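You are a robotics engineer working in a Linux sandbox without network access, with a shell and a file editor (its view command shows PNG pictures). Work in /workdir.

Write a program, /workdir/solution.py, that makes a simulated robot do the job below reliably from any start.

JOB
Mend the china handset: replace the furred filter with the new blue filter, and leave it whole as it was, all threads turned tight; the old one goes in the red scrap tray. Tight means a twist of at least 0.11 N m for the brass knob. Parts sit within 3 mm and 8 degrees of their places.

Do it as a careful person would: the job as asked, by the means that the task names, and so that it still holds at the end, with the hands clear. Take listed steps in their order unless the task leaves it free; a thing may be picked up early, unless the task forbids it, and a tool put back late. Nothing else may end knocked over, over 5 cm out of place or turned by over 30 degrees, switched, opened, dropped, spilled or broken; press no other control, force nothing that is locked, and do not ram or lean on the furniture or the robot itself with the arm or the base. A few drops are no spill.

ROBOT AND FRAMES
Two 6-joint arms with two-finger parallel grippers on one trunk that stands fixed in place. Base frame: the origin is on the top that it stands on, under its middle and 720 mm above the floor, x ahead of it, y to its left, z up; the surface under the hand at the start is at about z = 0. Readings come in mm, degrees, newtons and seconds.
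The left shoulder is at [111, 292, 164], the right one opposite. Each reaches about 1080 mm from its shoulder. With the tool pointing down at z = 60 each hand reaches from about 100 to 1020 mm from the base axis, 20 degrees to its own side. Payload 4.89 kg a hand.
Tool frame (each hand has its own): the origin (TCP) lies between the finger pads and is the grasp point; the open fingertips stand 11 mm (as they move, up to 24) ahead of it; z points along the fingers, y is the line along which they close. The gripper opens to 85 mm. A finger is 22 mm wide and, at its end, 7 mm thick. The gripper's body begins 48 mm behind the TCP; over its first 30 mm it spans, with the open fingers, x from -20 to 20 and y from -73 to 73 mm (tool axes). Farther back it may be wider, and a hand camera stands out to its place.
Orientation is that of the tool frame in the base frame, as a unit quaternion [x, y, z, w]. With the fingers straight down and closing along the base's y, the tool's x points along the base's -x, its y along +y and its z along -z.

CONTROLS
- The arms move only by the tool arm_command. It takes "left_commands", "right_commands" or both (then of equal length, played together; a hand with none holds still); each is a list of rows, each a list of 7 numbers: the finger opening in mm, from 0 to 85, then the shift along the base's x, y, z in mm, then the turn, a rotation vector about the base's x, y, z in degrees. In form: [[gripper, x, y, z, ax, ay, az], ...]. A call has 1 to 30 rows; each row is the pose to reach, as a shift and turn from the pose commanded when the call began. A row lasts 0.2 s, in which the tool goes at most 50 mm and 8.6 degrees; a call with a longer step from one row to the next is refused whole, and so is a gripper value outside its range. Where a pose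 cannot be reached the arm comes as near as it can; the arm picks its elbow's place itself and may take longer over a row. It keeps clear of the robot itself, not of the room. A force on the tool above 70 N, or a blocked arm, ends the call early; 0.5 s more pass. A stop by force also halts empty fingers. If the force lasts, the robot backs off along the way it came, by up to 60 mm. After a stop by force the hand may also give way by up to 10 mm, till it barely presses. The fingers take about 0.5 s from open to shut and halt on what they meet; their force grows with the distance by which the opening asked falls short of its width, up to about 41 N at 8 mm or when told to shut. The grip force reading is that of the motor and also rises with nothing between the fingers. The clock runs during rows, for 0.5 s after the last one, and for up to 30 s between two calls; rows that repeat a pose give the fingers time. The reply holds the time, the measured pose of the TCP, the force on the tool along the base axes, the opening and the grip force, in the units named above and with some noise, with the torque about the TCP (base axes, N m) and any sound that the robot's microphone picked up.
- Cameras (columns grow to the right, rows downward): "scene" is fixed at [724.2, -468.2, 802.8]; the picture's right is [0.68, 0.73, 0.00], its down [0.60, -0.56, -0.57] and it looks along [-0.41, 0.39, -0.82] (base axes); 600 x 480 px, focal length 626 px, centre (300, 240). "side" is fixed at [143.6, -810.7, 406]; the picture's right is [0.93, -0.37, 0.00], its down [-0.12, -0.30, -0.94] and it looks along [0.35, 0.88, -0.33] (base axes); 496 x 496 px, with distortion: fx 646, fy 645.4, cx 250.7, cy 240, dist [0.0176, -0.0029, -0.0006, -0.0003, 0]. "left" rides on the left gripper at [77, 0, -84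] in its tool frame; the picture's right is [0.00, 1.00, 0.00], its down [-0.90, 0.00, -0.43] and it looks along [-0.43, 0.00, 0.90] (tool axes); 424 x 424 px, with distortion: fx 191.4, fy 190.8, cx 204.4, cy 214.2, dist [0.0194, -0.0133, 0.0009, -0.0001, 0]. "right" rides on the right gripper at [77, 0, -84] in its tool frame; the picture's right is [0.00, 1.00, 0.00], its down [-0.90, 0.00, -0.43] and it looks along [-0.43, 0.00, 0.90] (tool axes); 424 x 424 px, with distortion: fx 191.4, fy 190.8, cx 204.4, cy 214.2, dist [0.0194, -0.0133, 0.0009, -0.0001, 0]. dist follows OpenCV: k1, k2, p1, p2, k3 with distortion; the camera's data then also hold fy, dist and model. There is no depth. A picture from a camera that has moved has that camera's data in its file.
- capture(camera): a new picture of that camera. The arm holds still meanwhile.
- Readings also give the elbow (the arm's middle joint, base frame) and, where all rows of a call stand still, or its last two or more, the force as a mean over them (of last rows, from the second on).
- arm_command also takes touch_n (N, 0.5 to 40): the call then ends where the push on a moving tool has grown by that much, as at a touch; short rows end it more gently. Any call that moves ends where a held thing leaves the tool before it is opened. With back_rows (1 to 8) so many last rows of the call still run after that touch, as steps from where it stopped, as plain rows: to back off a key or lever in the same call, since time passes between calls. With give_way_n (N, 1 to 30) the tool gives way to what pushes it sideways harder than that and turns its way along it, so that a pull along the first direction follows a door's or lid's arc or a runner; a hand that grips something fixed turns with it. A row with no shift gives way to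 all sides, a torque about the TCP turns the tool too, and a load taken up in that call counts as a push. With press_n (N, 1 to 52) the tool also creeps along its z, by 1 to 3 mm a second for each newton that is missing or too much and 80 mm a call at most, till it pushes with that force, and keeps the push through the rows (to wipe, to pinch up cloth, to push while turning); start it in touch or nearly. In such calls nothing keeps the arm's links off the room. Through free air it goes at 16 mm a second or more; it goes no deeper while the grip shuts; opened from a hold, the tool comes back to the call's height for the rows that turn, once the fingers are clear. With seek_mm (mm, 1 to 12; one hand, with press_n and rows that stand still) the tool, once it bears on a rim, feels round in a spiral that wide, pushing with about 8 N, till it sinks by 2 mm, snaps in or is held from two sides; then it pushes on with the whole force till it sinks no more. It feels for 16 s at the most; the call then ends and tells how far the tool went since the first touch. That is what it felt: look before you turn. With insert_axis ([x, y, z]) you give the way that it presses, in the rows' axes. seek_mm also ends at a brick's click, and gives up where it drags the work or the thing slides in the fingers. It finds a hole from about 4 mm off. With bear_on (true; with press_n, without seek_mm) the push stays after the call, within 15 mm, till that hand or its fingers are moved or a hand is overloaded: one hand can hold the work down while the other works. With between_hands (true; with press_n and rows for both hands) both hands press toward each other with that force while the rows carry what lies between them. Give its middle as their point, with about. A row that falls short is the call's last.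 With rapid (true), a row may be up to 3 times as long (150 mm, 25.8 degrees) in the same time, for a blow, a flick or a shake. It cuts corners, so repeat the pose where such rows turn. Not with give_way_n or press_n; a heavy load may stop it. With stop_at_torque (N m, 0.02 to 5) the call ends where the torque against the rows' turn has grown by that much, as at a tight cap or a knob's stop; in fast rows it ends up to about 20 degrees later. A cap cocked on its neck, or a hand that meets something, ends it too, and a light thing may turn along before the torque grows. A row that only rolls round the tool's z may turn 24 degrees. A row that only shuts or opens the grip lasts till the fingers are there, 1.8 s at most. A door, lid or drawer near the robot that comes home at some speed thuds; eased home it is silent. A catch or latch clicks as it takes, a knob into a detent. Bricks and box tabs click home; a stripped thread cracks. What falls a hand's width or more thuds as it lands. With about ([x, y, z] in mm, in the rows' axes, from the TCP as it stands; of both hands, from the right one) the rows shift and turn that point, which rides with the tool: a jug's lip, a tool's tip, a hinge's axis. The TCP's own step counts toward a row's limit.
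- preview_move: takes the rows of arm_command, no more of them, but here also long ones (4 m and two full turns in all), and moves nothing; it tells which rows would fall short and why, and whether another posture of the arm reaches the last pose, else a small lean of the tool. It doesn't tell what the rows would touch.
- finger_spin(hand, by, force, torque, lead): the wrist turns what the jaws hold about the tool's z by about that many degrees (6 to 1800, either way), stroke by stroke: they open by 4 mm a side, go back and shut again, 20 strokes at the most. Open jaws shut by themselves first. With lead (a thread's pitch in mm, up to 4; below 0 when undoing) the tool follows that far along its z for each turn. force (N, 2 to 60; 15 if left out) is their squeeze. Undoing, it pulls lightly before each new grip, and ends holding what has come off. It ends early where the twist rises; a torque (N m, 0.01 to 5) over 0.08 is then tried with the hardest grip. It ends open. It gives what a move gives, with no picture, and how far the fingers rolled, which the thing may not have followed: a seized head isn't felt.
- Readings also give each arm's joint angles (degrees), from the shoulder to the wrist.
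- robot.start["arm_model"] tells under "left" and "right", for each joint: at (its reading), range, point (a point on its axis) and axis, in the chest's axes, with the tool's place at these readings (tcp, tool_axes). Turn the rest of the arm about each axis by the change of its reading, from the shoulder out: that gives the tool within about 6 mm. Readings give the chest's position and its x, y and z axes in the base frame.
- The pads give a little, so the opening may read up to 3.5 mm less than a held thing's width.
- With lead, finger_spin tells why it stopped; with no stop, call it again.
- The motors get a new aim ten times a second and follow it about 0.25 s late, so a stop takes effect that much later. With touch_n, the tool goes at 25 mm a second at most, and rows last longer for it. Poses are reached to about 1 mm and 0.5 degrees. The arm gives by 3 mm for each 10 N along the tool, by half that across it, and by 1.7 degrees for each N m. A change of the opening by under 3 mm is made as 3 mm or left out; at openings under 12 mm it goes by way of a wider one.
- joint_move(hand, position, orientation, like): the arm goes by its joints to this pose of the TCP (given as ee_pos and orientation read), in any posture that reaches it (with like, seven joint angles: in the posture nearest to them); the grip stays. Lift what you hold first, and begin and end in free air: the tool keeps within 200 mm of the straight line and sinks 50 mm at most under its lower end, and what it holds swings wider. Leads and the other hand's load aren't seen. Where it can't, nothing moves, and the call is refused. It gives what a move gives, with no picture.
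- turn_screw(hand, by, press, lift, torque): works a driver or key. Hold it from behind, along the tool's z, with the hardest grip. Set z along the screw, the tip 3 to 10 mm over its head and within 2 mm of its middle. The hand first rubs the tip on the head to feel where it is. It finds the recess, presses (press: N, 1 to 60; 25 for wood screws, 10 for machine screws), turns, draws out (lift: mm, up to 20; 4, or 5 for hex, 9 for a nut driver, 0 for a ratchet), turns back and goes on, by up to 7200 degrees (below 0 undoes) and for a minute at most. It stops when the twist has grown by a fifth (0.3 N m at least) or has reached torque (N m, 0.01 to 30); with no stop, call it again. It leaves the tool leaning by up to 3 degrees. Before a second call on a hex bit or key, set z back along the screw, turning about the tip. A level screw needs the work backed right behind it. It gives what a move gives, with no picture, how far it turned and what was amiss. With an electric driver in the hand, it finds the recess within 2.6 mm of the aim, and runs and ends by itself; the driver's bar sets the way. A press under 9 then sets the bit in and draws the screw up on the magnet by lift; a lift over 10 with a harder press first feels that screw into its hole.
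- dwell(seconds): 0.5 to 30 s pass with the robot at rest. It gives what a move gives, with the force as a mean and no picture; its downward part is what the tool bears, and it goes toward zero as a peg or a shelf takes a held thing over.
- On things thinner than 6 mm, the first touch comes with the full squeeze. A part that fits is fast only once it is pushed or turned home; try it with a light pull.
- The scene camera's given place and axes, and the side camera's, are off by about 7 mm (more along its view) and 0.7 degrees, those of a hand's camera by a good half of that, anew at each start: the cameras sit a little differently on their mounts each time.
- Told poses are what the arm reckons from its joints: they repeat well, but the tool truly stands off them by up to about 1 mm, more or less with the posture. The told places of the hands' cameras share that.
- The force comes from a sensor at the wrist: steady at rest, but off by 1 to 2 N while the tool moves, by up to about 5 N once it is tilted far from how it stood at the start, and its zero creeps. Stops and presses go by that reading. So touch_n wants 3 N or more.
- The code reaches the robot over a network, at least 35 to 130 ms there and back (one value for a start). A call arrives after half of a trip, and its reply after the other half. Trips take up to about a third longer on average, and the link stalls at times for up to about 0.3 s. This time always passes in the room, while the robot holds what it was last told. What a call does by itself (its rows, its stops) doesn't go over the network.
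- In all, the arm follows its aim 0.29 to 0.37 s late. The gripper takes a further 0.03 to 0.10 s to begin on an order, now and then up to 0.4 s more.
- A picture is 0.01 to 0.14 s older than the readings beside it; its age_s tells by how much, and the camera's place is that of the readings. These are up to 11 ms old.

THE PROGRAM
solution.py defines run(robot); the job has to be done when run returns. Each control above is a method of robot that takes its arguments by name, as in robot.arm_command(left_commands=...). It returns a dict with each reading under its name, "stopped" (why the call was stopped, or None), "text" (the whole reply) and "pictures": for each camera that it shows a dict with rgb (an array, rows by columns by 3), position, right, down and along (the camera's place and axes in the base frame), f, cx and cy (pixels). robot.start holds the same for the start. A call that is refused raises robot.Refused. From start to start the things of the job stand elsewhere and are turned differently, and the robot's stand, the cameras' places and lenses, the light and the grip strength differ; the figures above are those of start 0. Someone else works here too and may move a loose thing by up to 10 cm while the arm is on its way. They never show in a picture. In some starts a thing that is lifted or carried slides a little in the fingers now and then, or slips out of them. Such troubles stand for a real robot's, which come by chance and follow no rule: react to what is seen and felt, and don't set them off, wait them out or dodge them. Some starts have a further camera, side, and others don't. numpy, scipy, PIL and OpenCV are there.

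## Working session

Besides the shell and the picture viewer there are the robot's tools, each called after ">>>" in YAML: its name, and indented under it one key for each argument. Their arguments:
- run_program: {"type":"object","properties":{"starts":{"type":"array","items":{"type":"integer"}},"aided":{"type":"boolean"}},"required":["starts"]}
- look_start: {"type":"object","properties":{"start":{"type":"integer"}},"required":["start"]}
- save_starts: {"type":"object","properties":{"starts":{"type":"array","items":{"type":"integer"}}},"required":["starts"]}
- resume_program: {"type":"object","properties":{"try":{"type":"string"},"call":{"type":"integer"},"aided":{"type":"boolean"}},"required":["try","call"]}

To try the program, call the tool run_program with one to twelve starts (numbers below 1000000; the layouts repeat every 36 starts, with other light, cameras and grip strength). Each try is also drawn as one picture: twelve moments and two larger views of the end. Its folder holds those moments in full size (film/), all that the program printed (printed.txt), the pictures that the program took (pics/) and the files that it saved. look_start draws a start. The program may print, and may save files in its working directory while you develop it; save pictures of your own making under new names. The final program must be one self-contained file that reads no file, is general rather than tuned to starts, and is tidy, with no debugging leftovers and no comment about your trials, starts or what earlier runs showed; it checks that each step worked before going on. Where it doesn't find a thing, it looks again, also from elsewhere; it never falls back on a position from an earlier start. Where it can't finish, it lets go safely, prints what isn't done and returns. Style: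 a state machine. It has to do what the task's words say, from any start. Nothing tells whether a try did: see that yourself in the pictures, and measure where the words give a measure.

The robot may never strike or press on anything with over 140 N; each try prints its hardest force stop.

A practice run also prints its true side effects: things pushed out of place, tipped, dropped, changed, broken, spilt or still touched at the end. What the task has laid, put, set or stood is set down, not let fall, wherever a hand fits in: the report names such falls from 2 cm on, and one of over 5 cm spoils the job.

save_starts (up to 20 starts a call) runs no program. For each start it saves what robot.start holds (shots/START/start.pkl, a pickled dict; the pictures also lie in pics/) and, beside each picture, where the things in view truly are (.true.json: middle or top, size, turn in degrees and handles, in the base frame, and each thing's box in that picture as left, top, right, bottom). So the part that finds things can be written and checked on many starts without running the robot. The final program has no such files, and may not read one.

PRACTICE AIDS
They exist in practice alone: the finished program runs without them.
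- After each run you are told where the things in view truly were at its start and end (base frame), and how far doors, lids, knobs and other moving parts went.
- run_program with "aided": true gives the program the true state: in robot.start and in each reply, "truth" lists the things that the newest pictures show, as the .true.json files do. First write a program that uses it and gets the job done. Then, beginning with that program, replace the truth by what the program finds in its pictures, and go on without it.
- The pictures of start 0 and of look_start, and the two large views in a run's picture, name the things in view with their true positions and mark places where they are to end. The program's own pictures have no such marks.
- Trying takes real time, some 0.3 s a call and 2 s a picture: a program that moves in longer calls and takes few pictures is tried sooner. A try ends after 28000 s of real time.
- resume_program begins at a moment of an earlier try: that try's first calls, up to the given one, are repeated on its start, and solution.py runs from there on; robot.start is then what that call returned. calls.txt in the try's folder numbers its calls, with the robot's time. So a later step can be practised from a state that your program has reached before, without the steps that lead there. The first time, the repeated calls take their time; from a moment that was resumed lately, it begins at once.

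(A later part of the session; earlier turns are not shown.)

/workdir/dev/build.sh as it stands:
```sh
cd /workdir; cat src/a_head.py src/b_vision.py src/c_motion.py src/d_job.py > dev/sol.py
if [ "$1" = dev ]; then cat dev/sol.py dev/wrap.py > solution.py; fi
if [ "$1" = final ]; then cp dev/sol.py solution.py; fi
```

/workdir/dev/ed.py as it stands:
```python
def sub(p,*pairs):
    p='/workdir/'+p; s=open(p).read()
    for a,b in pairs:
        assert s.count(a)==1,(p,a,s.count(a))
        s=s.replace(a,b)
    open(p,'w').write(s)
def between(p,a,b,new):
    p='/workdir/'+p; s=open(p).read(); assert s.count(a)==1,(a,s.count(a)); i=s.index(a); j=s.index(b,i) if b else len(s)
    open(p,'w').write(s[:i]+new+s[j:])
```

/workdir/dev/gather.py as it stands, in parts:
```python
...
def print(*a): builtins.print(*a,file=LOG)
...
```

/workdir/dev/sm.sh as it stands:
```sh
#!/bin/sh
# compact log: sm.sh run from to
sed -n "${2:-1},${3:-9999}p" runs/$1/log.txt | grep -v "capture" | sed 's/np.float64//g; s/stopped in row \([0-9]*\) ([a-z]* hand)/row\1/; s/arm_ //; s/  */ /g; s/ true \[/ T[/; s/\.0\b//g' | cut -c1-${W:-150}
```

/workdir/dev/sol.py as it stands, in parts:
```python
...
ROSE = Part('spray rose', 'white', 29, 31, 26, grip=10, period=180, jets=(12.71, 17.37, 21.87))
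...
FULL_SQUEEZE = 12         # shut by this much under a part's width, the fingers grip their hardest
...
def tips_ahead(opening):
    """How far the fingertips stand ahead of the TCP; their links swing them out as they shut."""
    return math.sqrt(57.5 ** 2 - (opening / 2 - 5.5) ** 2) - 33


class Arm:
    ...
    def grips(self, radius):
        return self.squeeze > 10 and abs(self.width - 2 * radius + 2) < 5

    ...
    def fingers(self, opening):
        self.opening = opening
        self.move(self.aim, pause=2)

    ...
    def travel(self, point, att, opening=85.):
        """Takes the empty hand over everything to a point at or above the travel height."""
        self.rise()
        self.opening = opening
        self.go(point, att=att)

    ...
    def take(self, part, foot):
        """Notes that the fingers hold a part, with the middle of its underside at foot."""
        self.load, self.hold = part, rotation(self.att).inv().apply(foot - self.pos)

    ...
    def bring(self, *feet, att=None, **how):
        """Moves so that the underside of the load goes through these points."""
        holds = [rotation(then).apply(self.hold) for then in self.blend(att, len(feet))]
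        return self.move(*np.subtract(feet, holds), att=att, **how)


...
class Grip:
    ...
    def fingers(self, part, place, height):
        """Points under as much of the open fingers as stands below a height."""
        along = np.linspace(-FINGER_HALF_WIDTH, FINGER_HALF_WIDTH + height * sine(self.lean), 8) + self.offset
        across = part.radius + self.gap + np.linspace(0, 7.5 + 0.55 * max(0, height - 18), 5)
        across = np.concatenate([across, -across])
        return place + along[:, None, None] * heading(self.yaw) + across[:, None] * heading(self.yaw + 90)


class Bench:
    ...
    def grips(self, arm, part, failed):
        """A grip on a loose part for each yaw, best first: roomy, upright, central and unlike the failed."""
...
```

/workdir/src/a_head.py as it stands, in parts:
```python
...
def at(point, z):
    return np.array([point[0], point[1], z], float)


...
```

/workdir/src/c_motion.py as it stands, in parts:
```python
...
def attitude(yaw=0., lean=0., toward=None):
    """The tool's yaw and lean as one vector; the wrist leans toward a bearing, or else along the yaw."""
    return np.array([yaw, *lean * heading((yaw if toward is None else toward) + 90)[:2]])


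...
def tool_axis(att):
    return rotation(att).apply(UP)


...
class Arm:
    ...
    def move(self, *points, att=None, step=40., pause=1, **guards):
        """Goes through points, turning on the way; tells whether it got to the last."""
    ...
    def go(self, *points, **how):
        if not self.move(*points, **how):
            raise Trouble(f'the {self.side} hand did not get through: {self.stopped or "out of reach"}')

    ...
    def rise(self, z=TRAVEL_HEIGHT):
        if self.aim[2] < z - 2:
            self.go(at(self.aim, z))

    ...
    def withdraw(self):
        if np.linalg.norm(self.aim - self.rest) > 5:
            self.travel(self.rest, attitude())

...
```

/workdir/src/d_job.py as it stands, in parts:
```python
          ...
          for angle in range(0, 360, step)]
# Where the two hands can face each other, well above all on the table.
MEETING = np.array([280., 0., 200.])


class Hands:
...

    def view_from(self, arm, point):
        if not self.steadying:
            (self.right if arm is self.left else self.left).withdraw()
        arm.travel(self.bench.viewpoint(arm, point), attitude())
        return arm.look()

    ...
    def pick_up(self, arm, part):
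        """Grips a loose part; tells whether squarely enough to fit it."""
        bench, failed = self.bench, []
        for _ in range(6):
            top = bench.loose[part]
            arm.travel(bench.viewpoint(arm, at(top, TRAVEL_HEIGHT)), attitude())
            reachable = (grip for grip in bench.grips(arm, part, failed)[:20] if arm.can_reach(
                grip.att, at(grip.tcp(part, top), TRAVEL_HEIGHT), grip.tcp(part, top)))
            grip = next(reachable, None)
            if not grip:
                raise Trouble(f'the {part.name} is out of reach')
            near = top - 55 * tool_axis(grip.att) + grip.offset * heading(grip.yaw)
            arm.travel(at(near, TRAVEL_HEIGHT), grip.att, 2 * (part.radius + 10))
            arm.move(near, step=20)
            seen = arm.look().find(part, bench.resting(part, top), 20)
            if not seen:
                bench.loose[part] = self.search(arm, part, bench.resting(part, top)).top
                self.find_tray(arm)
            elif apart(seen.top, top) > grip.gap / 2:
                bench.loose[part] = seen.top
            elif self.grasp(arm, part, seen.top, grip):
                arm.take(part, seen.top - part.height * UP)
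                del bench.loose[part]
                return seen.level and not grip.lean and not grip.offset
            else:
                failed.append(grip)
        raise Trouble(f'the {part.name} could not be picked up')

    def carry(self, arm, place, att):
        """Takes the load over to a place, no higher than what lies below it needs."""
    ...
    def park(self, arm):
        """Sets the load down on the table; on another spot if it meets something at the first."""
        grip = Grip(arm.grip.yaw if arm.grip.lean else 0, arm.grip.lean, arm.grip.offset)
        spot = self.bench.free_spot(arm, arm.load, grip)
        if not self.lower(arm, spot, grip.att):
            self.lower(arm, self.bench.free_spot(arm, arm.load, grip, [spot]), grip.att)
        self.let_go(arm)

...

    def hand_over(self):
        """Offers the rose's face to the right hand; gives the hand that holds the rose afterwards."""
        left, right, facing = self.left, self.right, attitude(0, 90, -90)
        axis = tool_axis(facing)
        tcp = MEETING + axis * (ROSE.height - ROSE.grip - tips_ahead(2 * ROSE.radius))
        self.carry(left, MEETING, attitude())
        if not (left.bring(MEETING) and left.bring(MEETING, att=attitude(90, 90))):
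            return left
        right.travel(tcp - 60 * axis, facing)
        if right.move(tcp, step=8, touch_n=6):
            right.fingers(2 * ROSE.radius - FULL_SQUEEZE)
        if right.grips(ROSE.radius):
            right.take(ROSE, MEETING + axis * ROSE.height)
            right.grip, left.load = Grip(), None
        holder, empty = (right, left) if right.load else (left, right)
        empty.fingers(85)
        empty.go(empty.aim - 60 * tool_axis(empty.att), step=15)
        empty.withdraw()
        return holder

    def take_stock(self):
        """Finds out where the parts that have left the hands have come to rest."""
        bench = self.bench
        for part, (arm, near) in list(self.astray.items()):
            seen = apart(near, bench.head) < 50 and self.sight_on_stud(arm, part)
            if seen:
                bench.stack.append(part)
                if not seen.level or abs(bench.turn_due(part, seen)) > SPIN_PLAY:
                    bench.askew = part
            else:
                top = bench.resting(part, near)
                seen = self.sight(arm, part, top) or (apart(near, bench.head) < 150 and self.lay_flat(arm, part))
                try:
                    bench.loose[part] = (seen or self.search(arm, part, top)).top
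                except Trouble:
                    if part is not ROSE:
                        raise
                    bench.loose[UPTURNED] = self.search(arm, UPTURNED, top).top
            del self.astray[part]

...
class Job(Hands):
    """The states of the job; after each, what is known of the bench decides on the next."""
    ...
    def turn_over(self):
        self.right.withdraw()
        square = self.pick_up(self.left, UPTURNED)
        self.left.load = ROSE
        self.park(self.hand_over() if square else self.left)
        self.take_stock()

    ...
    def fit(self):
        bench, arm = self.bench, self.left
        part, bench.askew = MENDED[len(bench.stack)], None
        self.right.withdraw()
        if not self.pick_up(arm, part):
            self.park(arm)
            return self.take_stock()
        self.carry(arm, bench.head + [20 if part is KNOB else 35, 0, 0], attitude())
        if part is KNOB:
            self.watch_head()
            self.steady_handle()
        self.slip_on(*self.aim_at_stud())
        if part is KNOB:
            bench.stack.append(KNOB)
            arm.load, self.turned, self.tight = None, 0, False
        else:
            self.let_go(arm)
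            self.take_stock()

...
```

>>> run_program:
  starts: [360,361,363,365]
  aided: true

```text
start 360: the program ran to its end; ended at 642 s after 223 calls; force stops 0; side effects: none; picture: runs/035_start360/film.png
truly, at the start (base frame, mm): china handset body middle [298.0, 70.0, 33.0], turned -90.0 degrees; blue filter middle [288.0, 397.0, 9.0], turned 180.0 degrees; spray rose middle [298.0, 142.0, 42.0], turned -90.0 degrees; brass knob middle [298.0, 142.0, 64.0], turned -90.0 degrees; scrap top [305.0, -176.0, 4.0], turned -110.0 degrees; bathroom cleaner spray middle [661.0, 350.0, 374.0], turned -180.0 degrees; bathroom cleaner trigger middle [693.0, 350.0, 437.0], turned to -0.0 degrees (shut 0.0, open 22.0); glass cleaner spray middle [661.0, 480.0, 374.0], turned -180.0 degrees; glass cleaner trigger middle [693.0, 480.0, 437.0], turned to -0.0 degrees (shut 0.0, open 22.0); cleaning sponge middle [650.0, 230.0, 277.0]; handset leaflet middle [622.0, -180.0, 133.0], turned -90.0 degrees; tile sponge middle [650.0, 110.0, 277.0]; red scrap tray middle [305.0, -176.0, 8.0], turned -110.0 degrees
truly, at the end (base frame, mm): 
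truly, parts that move: bathroom cleaner trigger turns from 0 (shut) to 22 (open) degrees: -0 at the start, -0 to -0 on the way, -0 at the end; glass cleaner trigger turns from 0 (shut) to 22 (open) degrees: -0 at the start, -0 to -0 on the way, -0 at the end
strip: the spray rose has slipped out of the fingers
turn_over: the spray rose has slipped out of the fingers
turn_over: the left hand did not get through: out of reach
recover: the left hand did not get through: out of reach
recover: the left hand did not get through: out of reach
recover: the left hand did not get through: out of reach
recover: the left hand did not get through: out of reach
Not done: scrapping the furred filter, fitting the blue filter, fitting the spray rose, fitting the brass knob, tightening the knob, the last check
calls 222 time 641.6

start 361: the program ran to its end; ended at 849 s after 259 calls; force stops 0; side effects: none; picture: runs/035_start361/film.png
truly, at the start (base frame, mm): china handset body middle [298.0, -30.0, 33.0], turned -90.0 degrees; blue filter middle [345.0, 311.0, 9.0], turned 169.0 degrees; spray rose middle [298.0, 42.0, 42.0], turned -90.0 degrees; brass knob middle [298.0, 42.0, 64.0], turned -90.0 degrees; scrap top [332.0, -274.0, 4.0], turned -94.0 degrees; bathroom cleaner spray middle [661.0, 250.0, 374.0], turned -180.0 degrees; cleaning sponge middle [650.0, 130.0, 277.0]; glass cleaner spray middle [661.0, 380.0, 374.0], turned -180.0 degrees; tile sponge middle [650.0, 10.0, 277.0]; handset leaflet middle [602.0, -348.0, 133.0], turned -88.0 degrees; red scrap tray middle [332.0, -274.0, 8.0], turned -94.0 degrees; white spares tray middle [355.0, 273.0, 8.0], turned -99.0 degrees
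truly, at the end (base frame, mm): china handset body middle [298.0, -28.0, 33.0], turned -89.0 degrees; blue filter middle [297.0, 43.0, 31.0], turned 89.0 degrees; spray rose middle [297.0, 43.0, 41.0], turned -90.0 degrees; brass knob middle [297.0, 44.0, 64.0], turned -112.0 degrees; furred filter middle [332.0, -273.0, 9.0], turned -89.0 degrees; scrap top [332.0, -274.0, 4.0], turned -94.0 degrees; red scrap tray middle [332.0, -274.0, 8.0], turned -94.0 degrees; glass cleaner spray middle [661.0, 380.0, 374.0], turned -180.0 degrees; white spares tray middle [355.0, 273.0, 8.0], turned -99.0 degrees; handset leaflet middle [602.0, -348.0, 133.0], turned -88.0 degrees; bathroom cleaner spray middle [661.0, 250.0, 374.0], turned -180.0 degrees; cleaning sponge middle [650.0, 130.0, 277.0]
strip: the spray rose has slipped out of the fingers
The handset is mended, and the furred filter lies in the scrap tray.
calls 258 time 848.9

start 363: the program ran to its end; ended at 481 s after 160 calls; force stops 1, the hardest at 71 N; side effects: none; picture: runs/035_start363/film.png
truly, at the start (base frame, mm): china handset body middle [248.0, -80.0, 33.0], turned -90.0 degrees; blue filter middle [195.0, 229.0, 5.0], turned -123.0 degrees; spray rose middle [248.0, -8.0, 42.0], turned -90.0 degrees; brass knob middle [248.0, -8.0, 64.0], turned -90.0 degrees; scrap top [268.0, -396.0, 4.0], turned -53.0 degrees; tile sponge middle [600.0, -40.0, 277.0]; cleaning sponge middle [600.0, 80.0, 277.0]; bathroom cleaner spray middle [611.0, 200.0, 374.0], turned -180.0 degrees; handset leaflet middle [528.0, -367.0, 133.0], turned -100.0 degrees; glass cleaner spray middle [611.0, 330.0, 374.0], turned -180.0 degrees; red scrap tray middle [268.0, -396.0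, 8.0], turned -53.0 degrees
truly, at the end (base frame, mm): china handset body middle [250.0, -80.0, 33.0], turned -89.0 degrees; blue filter middle [195.0, 229.0, 5.0], turned -123.0 degrees; green swirl disc middle [249.0, -8.0, 40.0], turned -91.0 degrees; black nozzle disc middle [249.0, -8.0, 49.0], turned -100.0 degrees; spray rose middle [362.0, 15.0, 16.0], turned 62.0 degrees; brass knob middle [219.0, 72.0, 7.0], turned -90.0 degrees; furred filter middle [249.0, -8.0, 31.0], turned -89.0 degrees; scrap top [268.0, -396.0, 4.0], turned -53.0 degrees; white spares tray middle [306.0, 191.0, 8.0], turned -93.0 degrees; cleaning sponge middle [600.0, 80.0, 277.0]; tile sponge middle [600.0, -40.0, 277.0]; glass cleaner spray middle [611.0, 330.0, 374.0], turned -180.0 degrees; red scrap tray middle [268.0, -396.0, 8.0], turned -53.0 degrees; handset leaflet middle [528.0, -367.0, 133.0], turned -100.0 degrees
strip: the spray rose has slipped out of the fingers
turn_over: the left hand did not get through: out of reach
recover: the left hand did not get through: out of reach
recover: the left hand did not get through: out of reach
recover: the left hand did not get through: out of reach
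recover: the left hand did not get through: out of reach
recover: the left hand did not get through: out of reach
Not done: scrapping the furred filter, fitting the blue filter, fitting the spray rose, fitting the brass knob, tightening the knob, the last check
calls 159 time 480.5

start 365: the program ran to its end; ended at 639 s after 242 calls; force stops 0; side effects: none; picture: runs/035_start365/film.png
truly, at the start (base frame, mm): china handset body middle [298.0, -30.0, 33.0], turned -90.0 degrees; blue filter middle [308.0, 228.0, 9.0], turned 55.0 degrees; spray rose middle [298.0, 42.0, 42.0], turned -90.0 degrees; brass knob middle [298.0, 42.0, 64.0], turned -90.0 degrees; scrap top [335.0, -312.0, 4.0], turned -103.0 degrees; cleaning sponge middle [650.0, 130.0, 277.0]; bathroom cleaner spray middle [661.0, 250.0, 374.0], turned -180.0 degrees; tile sponge middle [650.0, 10.0, 277.0]; bathroom cleaner trigger middle [693.0, 250.0, 437.0], turned to -0.0 degrees (shut 0.0, open 22.0); glass cleaner spray middle [661.0, 380.0, 374.0], turned -180.0 degrees; handset leaflet middle [578.0, -342.0, 133.0], turned -99.0 degrees; white spares tray middle [341.0, 231.0, 8.0], turned -101.0 degrees; red scrap tray middle [335.0, -312.0, 8.0], turned -103.0 degrees
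truly, at the end (base frame, mm): china handset body middle [299.0, -30.0, 33.0], turned -89.0 degrees; blue filter middle [309.0, 230.0, 9.0], turned 55.0 degrees; green swirl disc middle [298.0, 42.0, 40.0], turned -89.0 degrees; black nozzle disc middle [298.0, 42.0, 49.0], turned -90.0 degrees; spray rose middle [434.0, 79.0, 16.0], turned -20.0 degrees; brass knob middle [218.0, 72.0, 7.0], turned -92.0 degrees; furred filter middle [298.0, 42.0, 31.0], turned -89.0 degrees; scrap top [335.0, -312.0, 4.0], turned -103.0 degrees; white spares tray middle [342.0, 233.0, 8.0], turned -101.0 degrees; cleaning sponge middle [650.0, 130.0, 277.0]; tile sponge middle [650.0, 10.0, 277.0]; red scrap tray middle [335.0, -312.0, 8.0], turned -103.0 degrees; bathroom cleaner spray middle [661.0, 250.0, 374.0], turned -180.0 degrees
truly, parts that move: bathroom cleaner trigger turns from 0 (shut) to 22 (open) degrees: -0 at the start, -0 to -0 on the way, -0 at the end
strip: the spray rose has slipped out of the fingers
turn_over: the left hand did not get through: out of reach
recover: the left hand did not get through: out of reach
recover: the left hand did not get through: out of reach
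recover: the left hand did not get through: out of reach
recover: the left hand did not get through: out of reach
recover: the left hand did not get through: out of reach
Not done: scrapping the furred filter, fitting the blue filter, fitting the spray rose, fitting the brass knob, tightening the knob, the last check
calls 241 time 639.0
```

```bash
cd /workdir && for r in 363 365 360 361; do n=$(grep -n "^\* hand_over" runs/035_start$r/log.txt | head -1 | cut -d: -f1); echo "== $r $n"; [ -n "$n" ] && W=190 dev/sm.sh 035_start$r $((n-6)) $((n+26)); done
```

```text
== 363 206
 measure upturned spray rose [330.5 89.6 31] -> [330.9 90.5 31] s0.82 tilt 0 spin 0 
* grasp left upturned spray rose [330.9 90.5 31] Grip(yaw=-75, lean=0, offset=(0), gap=6.5)
 #136 t435 l 9r [71 1 -1 -57 0 0 0] {'touch_n': 6} -> [331.2 90.6 29.4] w 71.2 g 0 F [0 -0 0] Tz 0 
 #137 t436 l 3r [46 0 0 0 0 0 0] -> [331.2 90.6 29.4] w 56.8 g 32 F [0 -0 0] Tz 0 
 = pick_up True
* hand_over
 #138 t438 l 6r [46 0 0 48 0 0 0] -> [331 90.8 77.5] w 56.8 g 31.9 F [0 -0 -2] Tz -0.02 
 #139 t441 l 13r [46 -51 -90 26 0 0 75] -> [279.9 0 103.6] w 56.8 g 32.4 F [0 0 -1] Tz 0 
 #140 t443 l 5r [46 0 0 126 0 0 0] -> [279.8 0.5 229.8] w 56.8 g 31.3 F [0 -0 -1] Tz -0.01 
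 #141 t448 l 18r [46 -0 29 -29 -69 69 69] -> [279.6 29.7 200.1] w 56.8 g 32 F [0 1 1] Tz -0.04 
 #142 t451 r 13r [85 -60 282 -100 90 0 0] -> [280.1 -58.3 200.3] w 85.2 g 0.1 F [2 -1 1] Tz 0.21 
 #143 t455 r 9r [85 -0 60 -0 0 0 0] {'touch_n': 6} -> [280.2 1.7 199.7] w 85.2 g 0.1 F [2 -1 1] Tz 0.26 
 #144 t456 r 3r [46 0 0 0 0 0 0] -> [280.2 1.4 199.8] w 56.8 g 32 F [0 -1 4] Tz -0.13 
 #145 t458 l 3r [85 0 0 0 0 0 0] -> [280.2 29.6 199.6] w 85.2 g 0.1 F [0 2 2] Tz -0.07 
 #146 t459 l 5r [85 0 60 0 0 0 0] -> [303.5 66.5 200.8] w 85.2 g 0 F [0 1 1] Tz -0.06 
!!! TROUBLE the left hand did not get through: out of reach
* recover
* park right
* lower right [330.1 21.3 0] [0 0 0]
 #147 t463 r 13r [46 0 29 -96 -90 0 0] -> [280.6 29.9 104.1] w 56.8 g 31.4 F [1 -3 1] Tz 0.06 
 #148 t464 r 3r [46 50 -10 -0 0 0 0] -> [330.1 20.9 103.4] w 56.8 g 32.3 F [-0 0 -0] Tz -0.01 
 #149 t467 r 15r [46 0 0 -66 0 0 0] {'touch_n': 6} -> [333.5 24.9 68.1] w 56.8 g 31.6 F [0 -0 -0] Tz -0.01 STOP row12: the arm was blocked (forearm 
 = lower False
* lower right [340.1 -28.7 0] [0 0 0]
 #150 t468 r 5r [46 0 0 35 0 0 0] -> [333.5 24.9 103] w 56.8 g 32.1 F [1 -1 -1] Tz -0.01 
 #151 t473 r 21r [46 2 -21 0 2 2 -144] -> [312.9 18.9 103.2] w 56.8 g 31.8 F [-64 28 -2] Tz 7.15 
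!!! TROUBLE the spray rose did not get through: out of reach
 #152 t474 r 21r [46 0 0 -59 0 0 0] {'touch_n': 4} -> [312.8 19 102.6] w 56.8 g 32.2 F [-5 -5 0] Tz 0.46 STOP row1: the force on the tool passed 
 #153 t475 r 3r [71 0 0 0 0 0 0] -> [312.5 19 103.1] w 71.2 g 0 F [-3 -2 -1] Tz 0.31 
 #154 t476 r 2r [71 0 0 2 0 0 0] -> [312.5 18.7 104.9] w 71.2 g 0 F [-2 -2 -2] Tz 0.16 
 #155 t477 l 18r [85 46 354 99 70 -69 -69] -> [321.3 60.6 204.6] w 85.2 g 0.4 F [0 2 1] Tz 0.05 
!!! TROUBLE the left hand did not get through: out of reach
== 365 216
 measure upturned spray rose [292 135.7 31] -> [293.8 140.7 31] s0.61 tilt 0 spin 0 
* grasp left upturned spray rose [293.8 140.7 31] Grip(yaw=60, lean=0, offset=(0), gap=6.5)
 #147 t447 l 9r [71 0 0 -57 0 0 0] {'touch_n': 6} -> [293.7 140.5 29.7] w 71.1 g 0.1 F [0 -0 0] Tz 0 
 #148 t449 l 3r [46 0 0 0 0 0 0] -> [293.7 140.6 29.9] w 57.7 g 35.7 F [-0 0 0] Tz 0 
 = pick_up True
* hand_over
 #149 t451 l 9r [46 0 0 72 0 0 0] -> [293.7 140.5 101.8] w 57.7 g 35.9 F [0 -0 -1] Tz -0.01 
 #150 t454 l 11r [46 -14 -141 2 0 0 -60] -> [279.8 -0.1 103.4] w 57.7 g 35.9 F [0 0 -1] Tz -0.02 
 #151 t456 l 5r [46 0 0 126 0 0 0] -> [279.9 -0.2 230.2] w 57.7 g 36.7 F [-0 -0 -1] Tz -0.01 
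 #152 t461 l 18r [46 0 30 -30 -69 69 69] -> [280.5 29.1 200.2] w 57.7 g 35.8 F [1 -2 3] Tz -0.23 
 #153 t465 r 13r [85 -60 282 -100 90 0 0] -> [279.7 -58.5 200.2] w 85.1 g 0 F [2 -7 -3] Tz 0.33 
 #154 t466 r 9r [85 0 60 -0 0 0 0] {'touch_n': 6} -> [293.4 -45.7 200.4] w 85.1 g 0 F [1 -6 -3] Tz 0.2 
 #155 t468 r 3r [85 0 0 0 0 0 0] -> [293.3 -45.7 200.4] w 85.1 g 0.1 F [1 -6 -3] Tz 0.19 
 #156 t470 r 6r [85 0 -60 0 0 0 0] -> [293.4 -105.6 200.4] w 85.1 g 0 F [2 -6 -3] Tz 0.31 
 #157 t473 r 13r [85 46 -234 99 -90 -0 -0] -> [339.9 -340.2 300.3] w 85.1 g 0.1 F [-0 0 -0] Tz 0 
* park left
* lower left [378.1 73.1 0] [0 0 0]
 #158 t478 l 18r [46 -0 -30 -96 69 -69 -69] -> [279.6 -0.2 103.6] w 57.7 g 35.7 F [0 -0 0] Tz 0.01 
 #159 t480 l 5r [46 98 73 0 0 0 0] -> [377.9 72.9 104] w 57.7 g 35.9 F [0 -0 -1] Tz 0.01 
 #160 t483 l 15r [46 0 0 -66 0 0 0] {'touch_n': 6} -> [378.1 72.6 38.4] w 57.7 g 36 F [0 0 -0] Tz 0 
 #161 t485 l 7r [46 -0 0 -14 0 0 0] {'touch_n': 4} -> [378.4 72.9 29.9] w 57.7 g 36 F [1 0 1] Tz 0 STOP row6: the force on the tool changed 
 = lower True
 #162 t487 l 3r [71 0 0 0 0 0 0] -> [378.4 72.9 29.9] w 71.7 g 0 F [0 0 0] Tz -0.01 
 #163 t488 l 3r [71 0 0 75 0 0 0] -> [377.5 73 105.2] w 71.7 g 0 F [0 0 -1] Tz -0.01 
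 #164 t489 l 2r [85 0 -0 -0 0 0 0] -> [378.6 72.8 105] w 85.1 g 0.1 F [0 0 -1] Tz -0.02 
 measure spray rose [372.5 72.9 31] -> None 
* lay_flat left spray rose
 #166 t492 l 4r [85 -80 -30 10 0 0 0] -> [297.5 43.6 115] w 85.1 g 0.2 F [1 -0 0] Tz 0.01 
 aslant spray rose [298.1 43.1 84] -> None 
 #168 t505 l 9r [85 0 -0 0 0 0 -60] -> [297.8 43.5 114.9] w 85.1 g 0.1 F [0 0 -0] Tz 0.02 
== 360 208
 measure upturned spray rose [343.9 240 31] -> [343.9 239.8 31] s0.89 tilt 0 spin 0 T[344 239 16] yaw 14 tilt 180
* grasp left upturned spray rose [343.9 239.8 31] Grip(yaw=-40, lean=0, offset=(0), gap=6.5)
 #139 t463 l 9r [71 -0 -0 -57 0 0 0] {'touch_n': 6} -> [343.8 240 29.4] w 70.8 g 0.1 F [0 -1 1] Tz 0.01 
 #140 t464 l 3r [46 0 0 0 0 0 0] -> [343.8 240 29.6] w 57.1 g 45.1 F [0 -0 2] Tz 0.01 
 = pick_up True
* hand_over
 #141 t466 l 8r [46 0 0 63 0 0 0] -> [343.6 239.8 92.8] w 45.9 g 0 F [-0 -1 0] Tz -0.01 STOP row8: the held thing left the tool; 
!!! TROUBLE the spray rose has slipped out of the fingers
* recover
 #142 t468 l 3r [71 0 0 0 0 0 0] -> [343.7 239.8 92.7] w 70.8 g 0 F [-0 -1 0] Tz -0.01 
 #143 t469 l 2r [71 0 0 12 0 0 0] -> [343.5 240 105] w 70.8 g 0.1 F [-0 -1 0] Tz -0.02 
 #144 t471 l 7r [85 0 -0 0 0 -0 40] -> [343.6 240 104.9] w 85.1 g 0.1 F [-0 -0 -0] Tz -0.04 
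 measure spray rose [352.6 251.6 31] -> None 
* lay_flat left spray rose
 #146 t474 l 4r [85 -47 -98 10 0 0 0] -> [296.4 141.4 115.1] w 84.8 g 0.1 F [-0 -0 -0] Tz -0.01 
 aslant spray rose [296.9 141.6 84] -> None 
 #148 t477 l 9r [85 0 0 -0 0 0 -60] -> [296.4 141.5 114.9] w 85.1 g 0.1 F [-0 0 0] Tz 0.01 
 aslant spray rose [296.9 141.6 84] -> None 
 #150 t496 l 17r [85 0 0 0 0 0 120] -> [296.5 141.5 115.4] w 84.8 g 0.1 F [0 -1 0] Tz -0.01 
 aslant spray rose [296.9 141.6 84] -> None 
 #152 t501 l 21r [85 0 0 -0 0 0 -150] -> [297.2 141.6 114.9] w 85.1 g 0.1 F [-0 -0 0] Tz 0.02 
 #153 t503 l 5r [85 -0 0 0 0 0 -30] -> [297.2 141.6 114.8] w 85.1 g 0.2 F [-0 -1 0] Tz 0.01 
 aslant spray rose [296.9 141.6 84] -> None 
 #155 t518 l 21r [85 -0 0 0 0 0 150] -> [297.4 141.6 115] w 85.1 g 0 F [0 -0 0] Tz 0 
 #156 t521 l 13r [85 -0 0 0 0 0 90] -> [297.5 141.6 114.8] w 85.1 g 0 F [0 -1 -0] Tz 0 
 aslant spray rose [296.9 141.6 84] -> None 
== 361 
```

View /workdir/runs/035_start363/film.png

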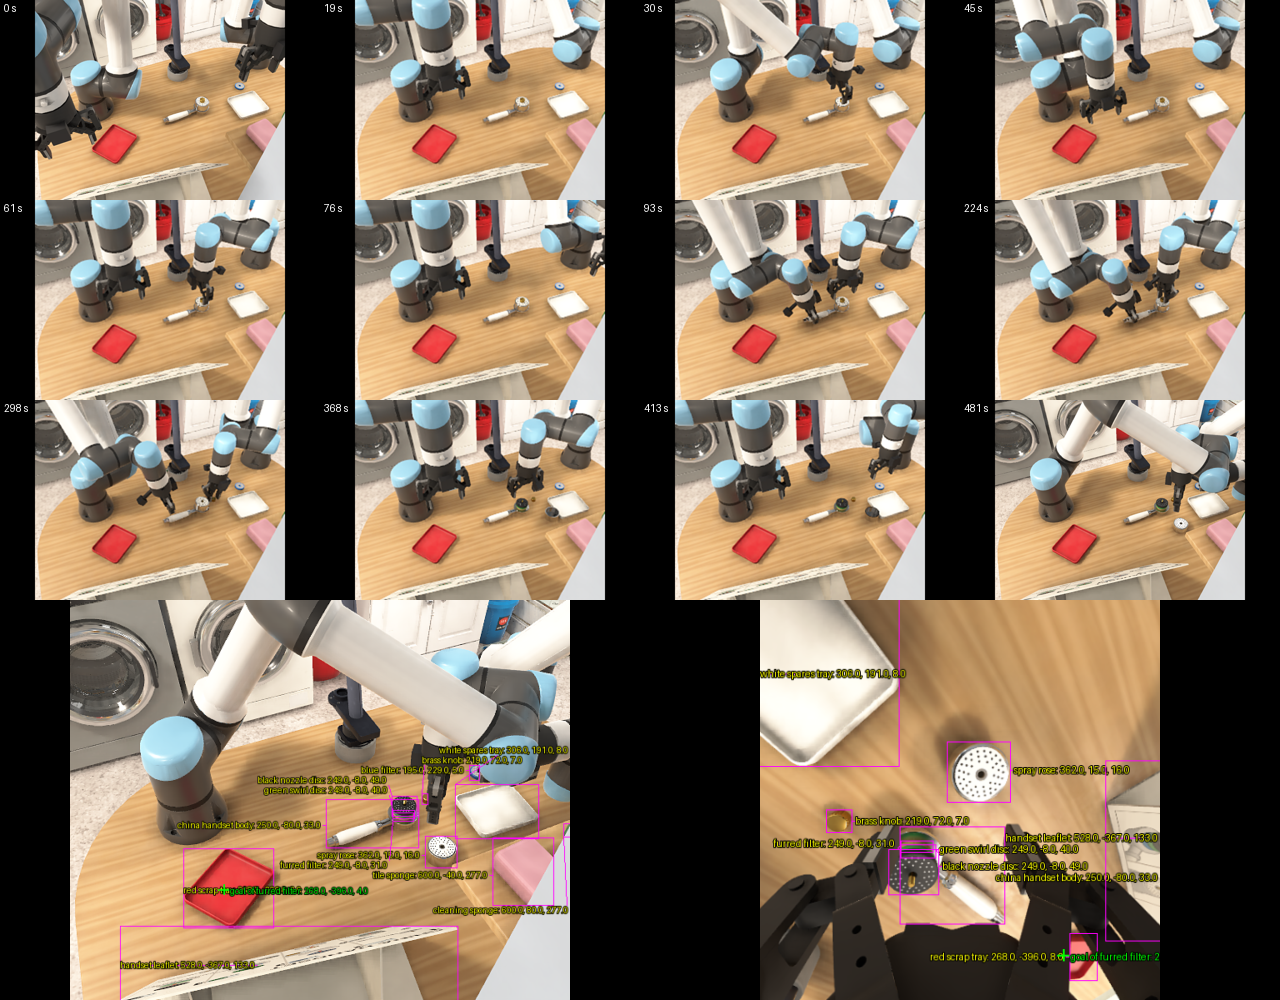

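```bash
cd /workdir && cat src/a_head.py src/b_vision.py src/c_motion.py src/d_job.py > solution.py && cat >> solution.py <<'EOF'

def run(robot):
    job = Job(robot); left, right = job.left, job.right
    np.set_printoptions(suppress=True, precision=0)
    for arm in (left, right):
        arm.rise(340)
        arm.go(np.minimum(arm.aim, [arm.rest[0], np.inf, np.inf]))
        arm.withdraw()
    def mv(tag, arm, p, **k):
        ok = arm.move(p, **k); print('  ', tag, ok, arm.pos, arm.joints[[0, 1, 3, 4, 5, 6]], arm.stopped or ''); return ok
    for x, z, lean in ((335, 200, 75), (335, 240, 72)):
        print(x, z, lean, left.base)
        M = np.array([x, 0., z]); la, ra = attitude(0, lean, 90), attitude(90, lean, -90)
        lt, rt = M - tool_axis(la) * 14, M - tool_axis(ra) * 19
        mv('l0', left, at(M, 105), att=attitude()); mv('l1', left, lt, att=la)
        mv('r0', right, rt - 60 * tool_axis(ra), att=ra); mv('r1', right, rt, step=8, touch_n=6)
        mv('l2', left, lt - 60 * tool_axis(la), step=15); mv('l3', left, left.rest, att=attitude())
        mv('r2', right, at(M, 110), att=attitude(-90, 180 - 2 * lean), step=10); mv('r3', right, right.rest, att=attitude())
EOF
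```

```text
(no output)
```

>>> run_program:
  starts: [384]
  aided: true

```text
start 384: the program ran to its end; ended at 66 s after 22 calls; force stops 0; side effects: none; picture: runs/036_start384/film.png
truly, at the start (base frame, mm): china handset body middle [198.0, -130.0, 33.0], turned -90.0 degrees; blue filter middle [222.0, 152.0, 9.0], turned 158.0 degrees; spray rose middle [198.0, -58.0, 42.0], turned -90.0 degrees; brass knob middle [198.0, -58.0, 64.0], turned -90.0 degrees; scrap top [224.0, -381.0, 4.0], turned -82.0 degrees; cleaning sponge middle [550.0, 30.0, 277.0]; tile sponge middle [550.0, -90.0, 277.0]; bathroom cleaner spray middle [561.0, 150.0, 374.0], turned -180.0 degrees; glass cleaner spray middle [561.0, 280.0, 374.0], turned -180.0 degrees; handset leaflet middle [489.0, -390.0, 133.0], turned -82.0 degrees; white spares tray middle [258.0, 158.0, 8.0], turned -60.0 degrees
truly, at the end (base frame, mm): china handset body middle [198.0, -130.0, 33.0], turned -90.0 degrees; blue filter middle [222.0, 152.0, 9.0], turned 158.0 degrees; spray rose middle [198.0, -58.0, 42.0], turned -90.0 degrees; brass knob middle [198.0, -58.0, 64.0], turned -90.0 degrees; scrap top [224.0, -381.0, 4.0], turned -82.0 degrees; glass cleaner spray middle [561.0, 280.0, 374.0], turned -180.0 degrees; handset leaflet middle [489.0, -390.0, 133.0], turned -82.0 degrees; red scrap tray middle [224.0, -381.0, 8.0], turned -82.0 degrees; guest towel middle [531.0, 683.0, 341.0], its own corners [[543.0, 546.0, 218.0], [556.0, 817.0, 226.0], [522.0, 815.0, 224.0], [514.0, 550.0, 228.0]], 12% lying open; tile sponge middle [550.0, -90.0, 277.0]; bathroom cleaner spray middle [561.0, 150.0, 374.0], turned -180.0 degrees; white spares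 tray middle [258.0, 158.0, 8.0], turned -60.0 degrees; cleaning sponge middle [550.0, 30.0, 277.0]
335 200 75 [ 60. 420.   0.]
   l0 True [335.  -0. 105.] [ 41.  10. 117. 127.  90.  41.] 
   l1 True [335.  14. 204.] [  8.   8. 150. 184.  17.  27.] 
   r0 True [335. -77. 221.] [  -5.  -18.  148.  112.   16. -109.] 
   r1 True [335. -18. 205.] [  7.   6. 150. 180.  17. -65.] 
   l2 True [335.  72. 219.] [ -4. -16. 149. 117.  16. -16.] 
   l3 True [350. 420. 300.] [-28. -34. 120.  87.  90. -28.] 
   r2 True [335.   0. 110.] [ 28.   4. 135. 154.  64. 122.] 
   r3 True [ 340. -339.  300.] [-11. -33. 120.  86.  90. -11.] 
335 240 72 [ 60. 420.   0.]
   l0 True [335.   0. 105.] [ 41.  10. 117. 127.  90.  41.] 
   l1 True [335.  14. 245.] [  8.  -5. 147. 167.  20.  26.] 
   r0 True [335. -75. 264.] [  -4.  -24.  143.  107.   18. -103.] 
   r1 True [334. -18. 246.] [  8.  -6. 147. 163.  20. -66.] 
   l2 True [335.  70. 263.] [ -3. -23. 144. 112.  18. -10.] 
   l3 True [350. 420. 300.] [-28. -33. 120.  86.  90. -28.] 
   r2 True [335.  -0. 110.] [ 25.   4. 138. 160.  58. 120.] 
   r3 True [ 340. -340.  300.] [-11. -33. 120.  87.  90. -11.]
```

```bash
cd /workdir && cp dev/final_b.py solution.py
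```

```text
(no output)
```

```bash
cd /workdir/dev && cat > e_up2.py <<'EOF'
from ed import *
between('src/d_job.py', '    def hand_over(self):', '    def take_stock(self):', '''    def hand_over(self):
        """Offers the rose's face to the right hand; gives the hand that holds the rose afterwards."""
        left, right = self.left, self.right
        offering, taking = attitude(0, MEETING_LEAN, 90), attitude(90, MEETING_LEAN, -90)
        rim = MEETING - ROSE.height * tool_axis(offering)
        tcp = (MEETING + rim) / 2 - tips_ahead(2 * ROSE.radius) * tool_axis(taking)
        self.carry(left, MEETING, attitude())
        if not (left.bring(MEETING) and left.bring(MEETING, att=offering)):
            return left
        right.travel(tcp - 60 * tool_axis(taking), taking)
        if right.move(tcp, step=8, touch_n=6):
            right.fingers(2 * ROSE.radius - FULL_SQUEEZE)
        if right.grips(ROSE.radius):
            right.take(ROSE, rim)
            right.grip, left.load = Grip(-90, 180 - 2 * MEETING_LEAN), None
        holder, empty = (right, left) if right.load else (left, right)
        empty.fingers(85)
        empty.go(empty.aim - 60 * tool_axis(empty.att), step=15)
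        return holder

''')
sub('src/d_job.py',
 ("""# Where the two hands can face each other, well above all on the table.
MEETING = np.array([280., 0., 200.])
""", """# Where the hands meet to pass the rose, and how far they lean; lying level, their wrists would lock.
MEETING, MEETING_LEAN = np.array([335., 0., 200.]), 75
"""),
 ("""    def view_from(self, arm, point):
        if not self.steadying:
            (self.right if arm is self.left else self.left).withdraw()
""", """    def make_way_for(self, arm):
        if not self.steadying:
            (self.right if arm is self.left else self.left).withdraw()

    def view_from(self, arm, point):
        self.make_way_for(arm)
"""),
 ("""        bench, failed = self.bench, []
""", """        bench, failed = self.bench, []
        self.make_way_for(arm)
"""),
 ("""        grip = Grip(arm.grip.yaw if arm.grip.lean else 0, arm.grip.lean, arm.grip.offset)
""", """        self.make_way_for(arm)
        grip = Grip(arm.grip.yaw if arm.grip.lean else 0, arm.grip.lean, arm.grip.offset)
"""),
 ("""        self.right.withdraw()
        square =""", """        square ="""),
 ("""        self.right.withdraw()
        if not self.pick_up(arm, part):""", """        if not self.pick_up(arm, part):"""))
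EOF
python3 e_up2.py && cd .. && sh dev/build.sh dev && diff dev/keep_b/d_job.py src/d_job.py | head -120
```

```text
8a9,10
> # Where the hands meet to pass the rose, and how far they lean; lying level, their wrists would lock.
> MEETING, MEETING_LEAN = np.array([335., 0., 200.]), 75
21c23
<     def view_from(self, arm, point):
---
>     def make_way_for(self, arm):
23a26,28
> 
>     def view_from(self, arm, point):
>         self.make_way_for(arm)
138a144
>         self.make_way_for(arm)
170c176,177
<         if not (arm.bring(above(way[0]), step=10) and arm.bring(*map(above, way[1:]), att=att)):
---
>         if not (arm.bring(above(way[0]), att=att if arm.foot[2] > TRAVEL_HEIGHT else None, step=10)
>                 and arm.bring(*map(above, way[1:]), att=att)):
187a195
>         self.make_way_for(arm)
223a232,251
>     def hand_over(self):
>         """Offers the rose's face to the right hand; gives the hand that holds the rose afterwards."""
>         left, right = self.left, self.right
>         offering, taking = attitude(0, MEETING_LEAN, 90), attitude(90, MEETING_LEAN, -90)
>         rim = MEETING - ROSE.height * tool_axis(offering)
>         tcp = (MEETING + rim) / 2 - tips_ahead(2 * ROSE.radius) * tool_axis(taking)
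>         self.carry(left, MEETING, attitude())
>         if not (left.bring(MEETING) and left.bring(MEETING, att=offering)):
>             return left
>         right.travel(tcp - 60 * tool_axis(taking), taking)
>         if right.move(tcp, step=8, touch_n=6):
>             right.fingers(2 * ROSE.radius - FULL_SQUEEZE)
>         if right.grips(ROSE.radius):
>             right.take(ROSE, rim)
>             right.grip, left.load = Grip(-90, 180 - 2 * MEETING_LEAN), None
>         holder, empty = (right, left) if right.load else (left, right)
>         empty.fingers(85)
>         empty.go(empty.aim - 60 * tool_axis(empty.att), step=15)
>         return holder
> 
236c264,269
<                 bench.loose[part] = (seen or self.search(arm, part, top)).top
---
>                 try:
>                     bench.loose[part] = (seen or self.search(arm, part, top)).top
>                 except Trouble:
>                     if part is not ROSE:
>                         raise
>                     bench.loose[UPTURNED] = self.search(arm, UPTURNED, top).top
356a390,391
>         if UPTURNED in bench.loose:
>             return self.turn_over
401a437,442
>     def turn_over(self):
>         square = self.pick_up(self.left, UPTURNED)
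>         self.left.load = ROSE
>         self.park(self.hand_over() if square else self.left)
>         self.take_stock()
> 
422d462
<         self.right.withdraw()
```

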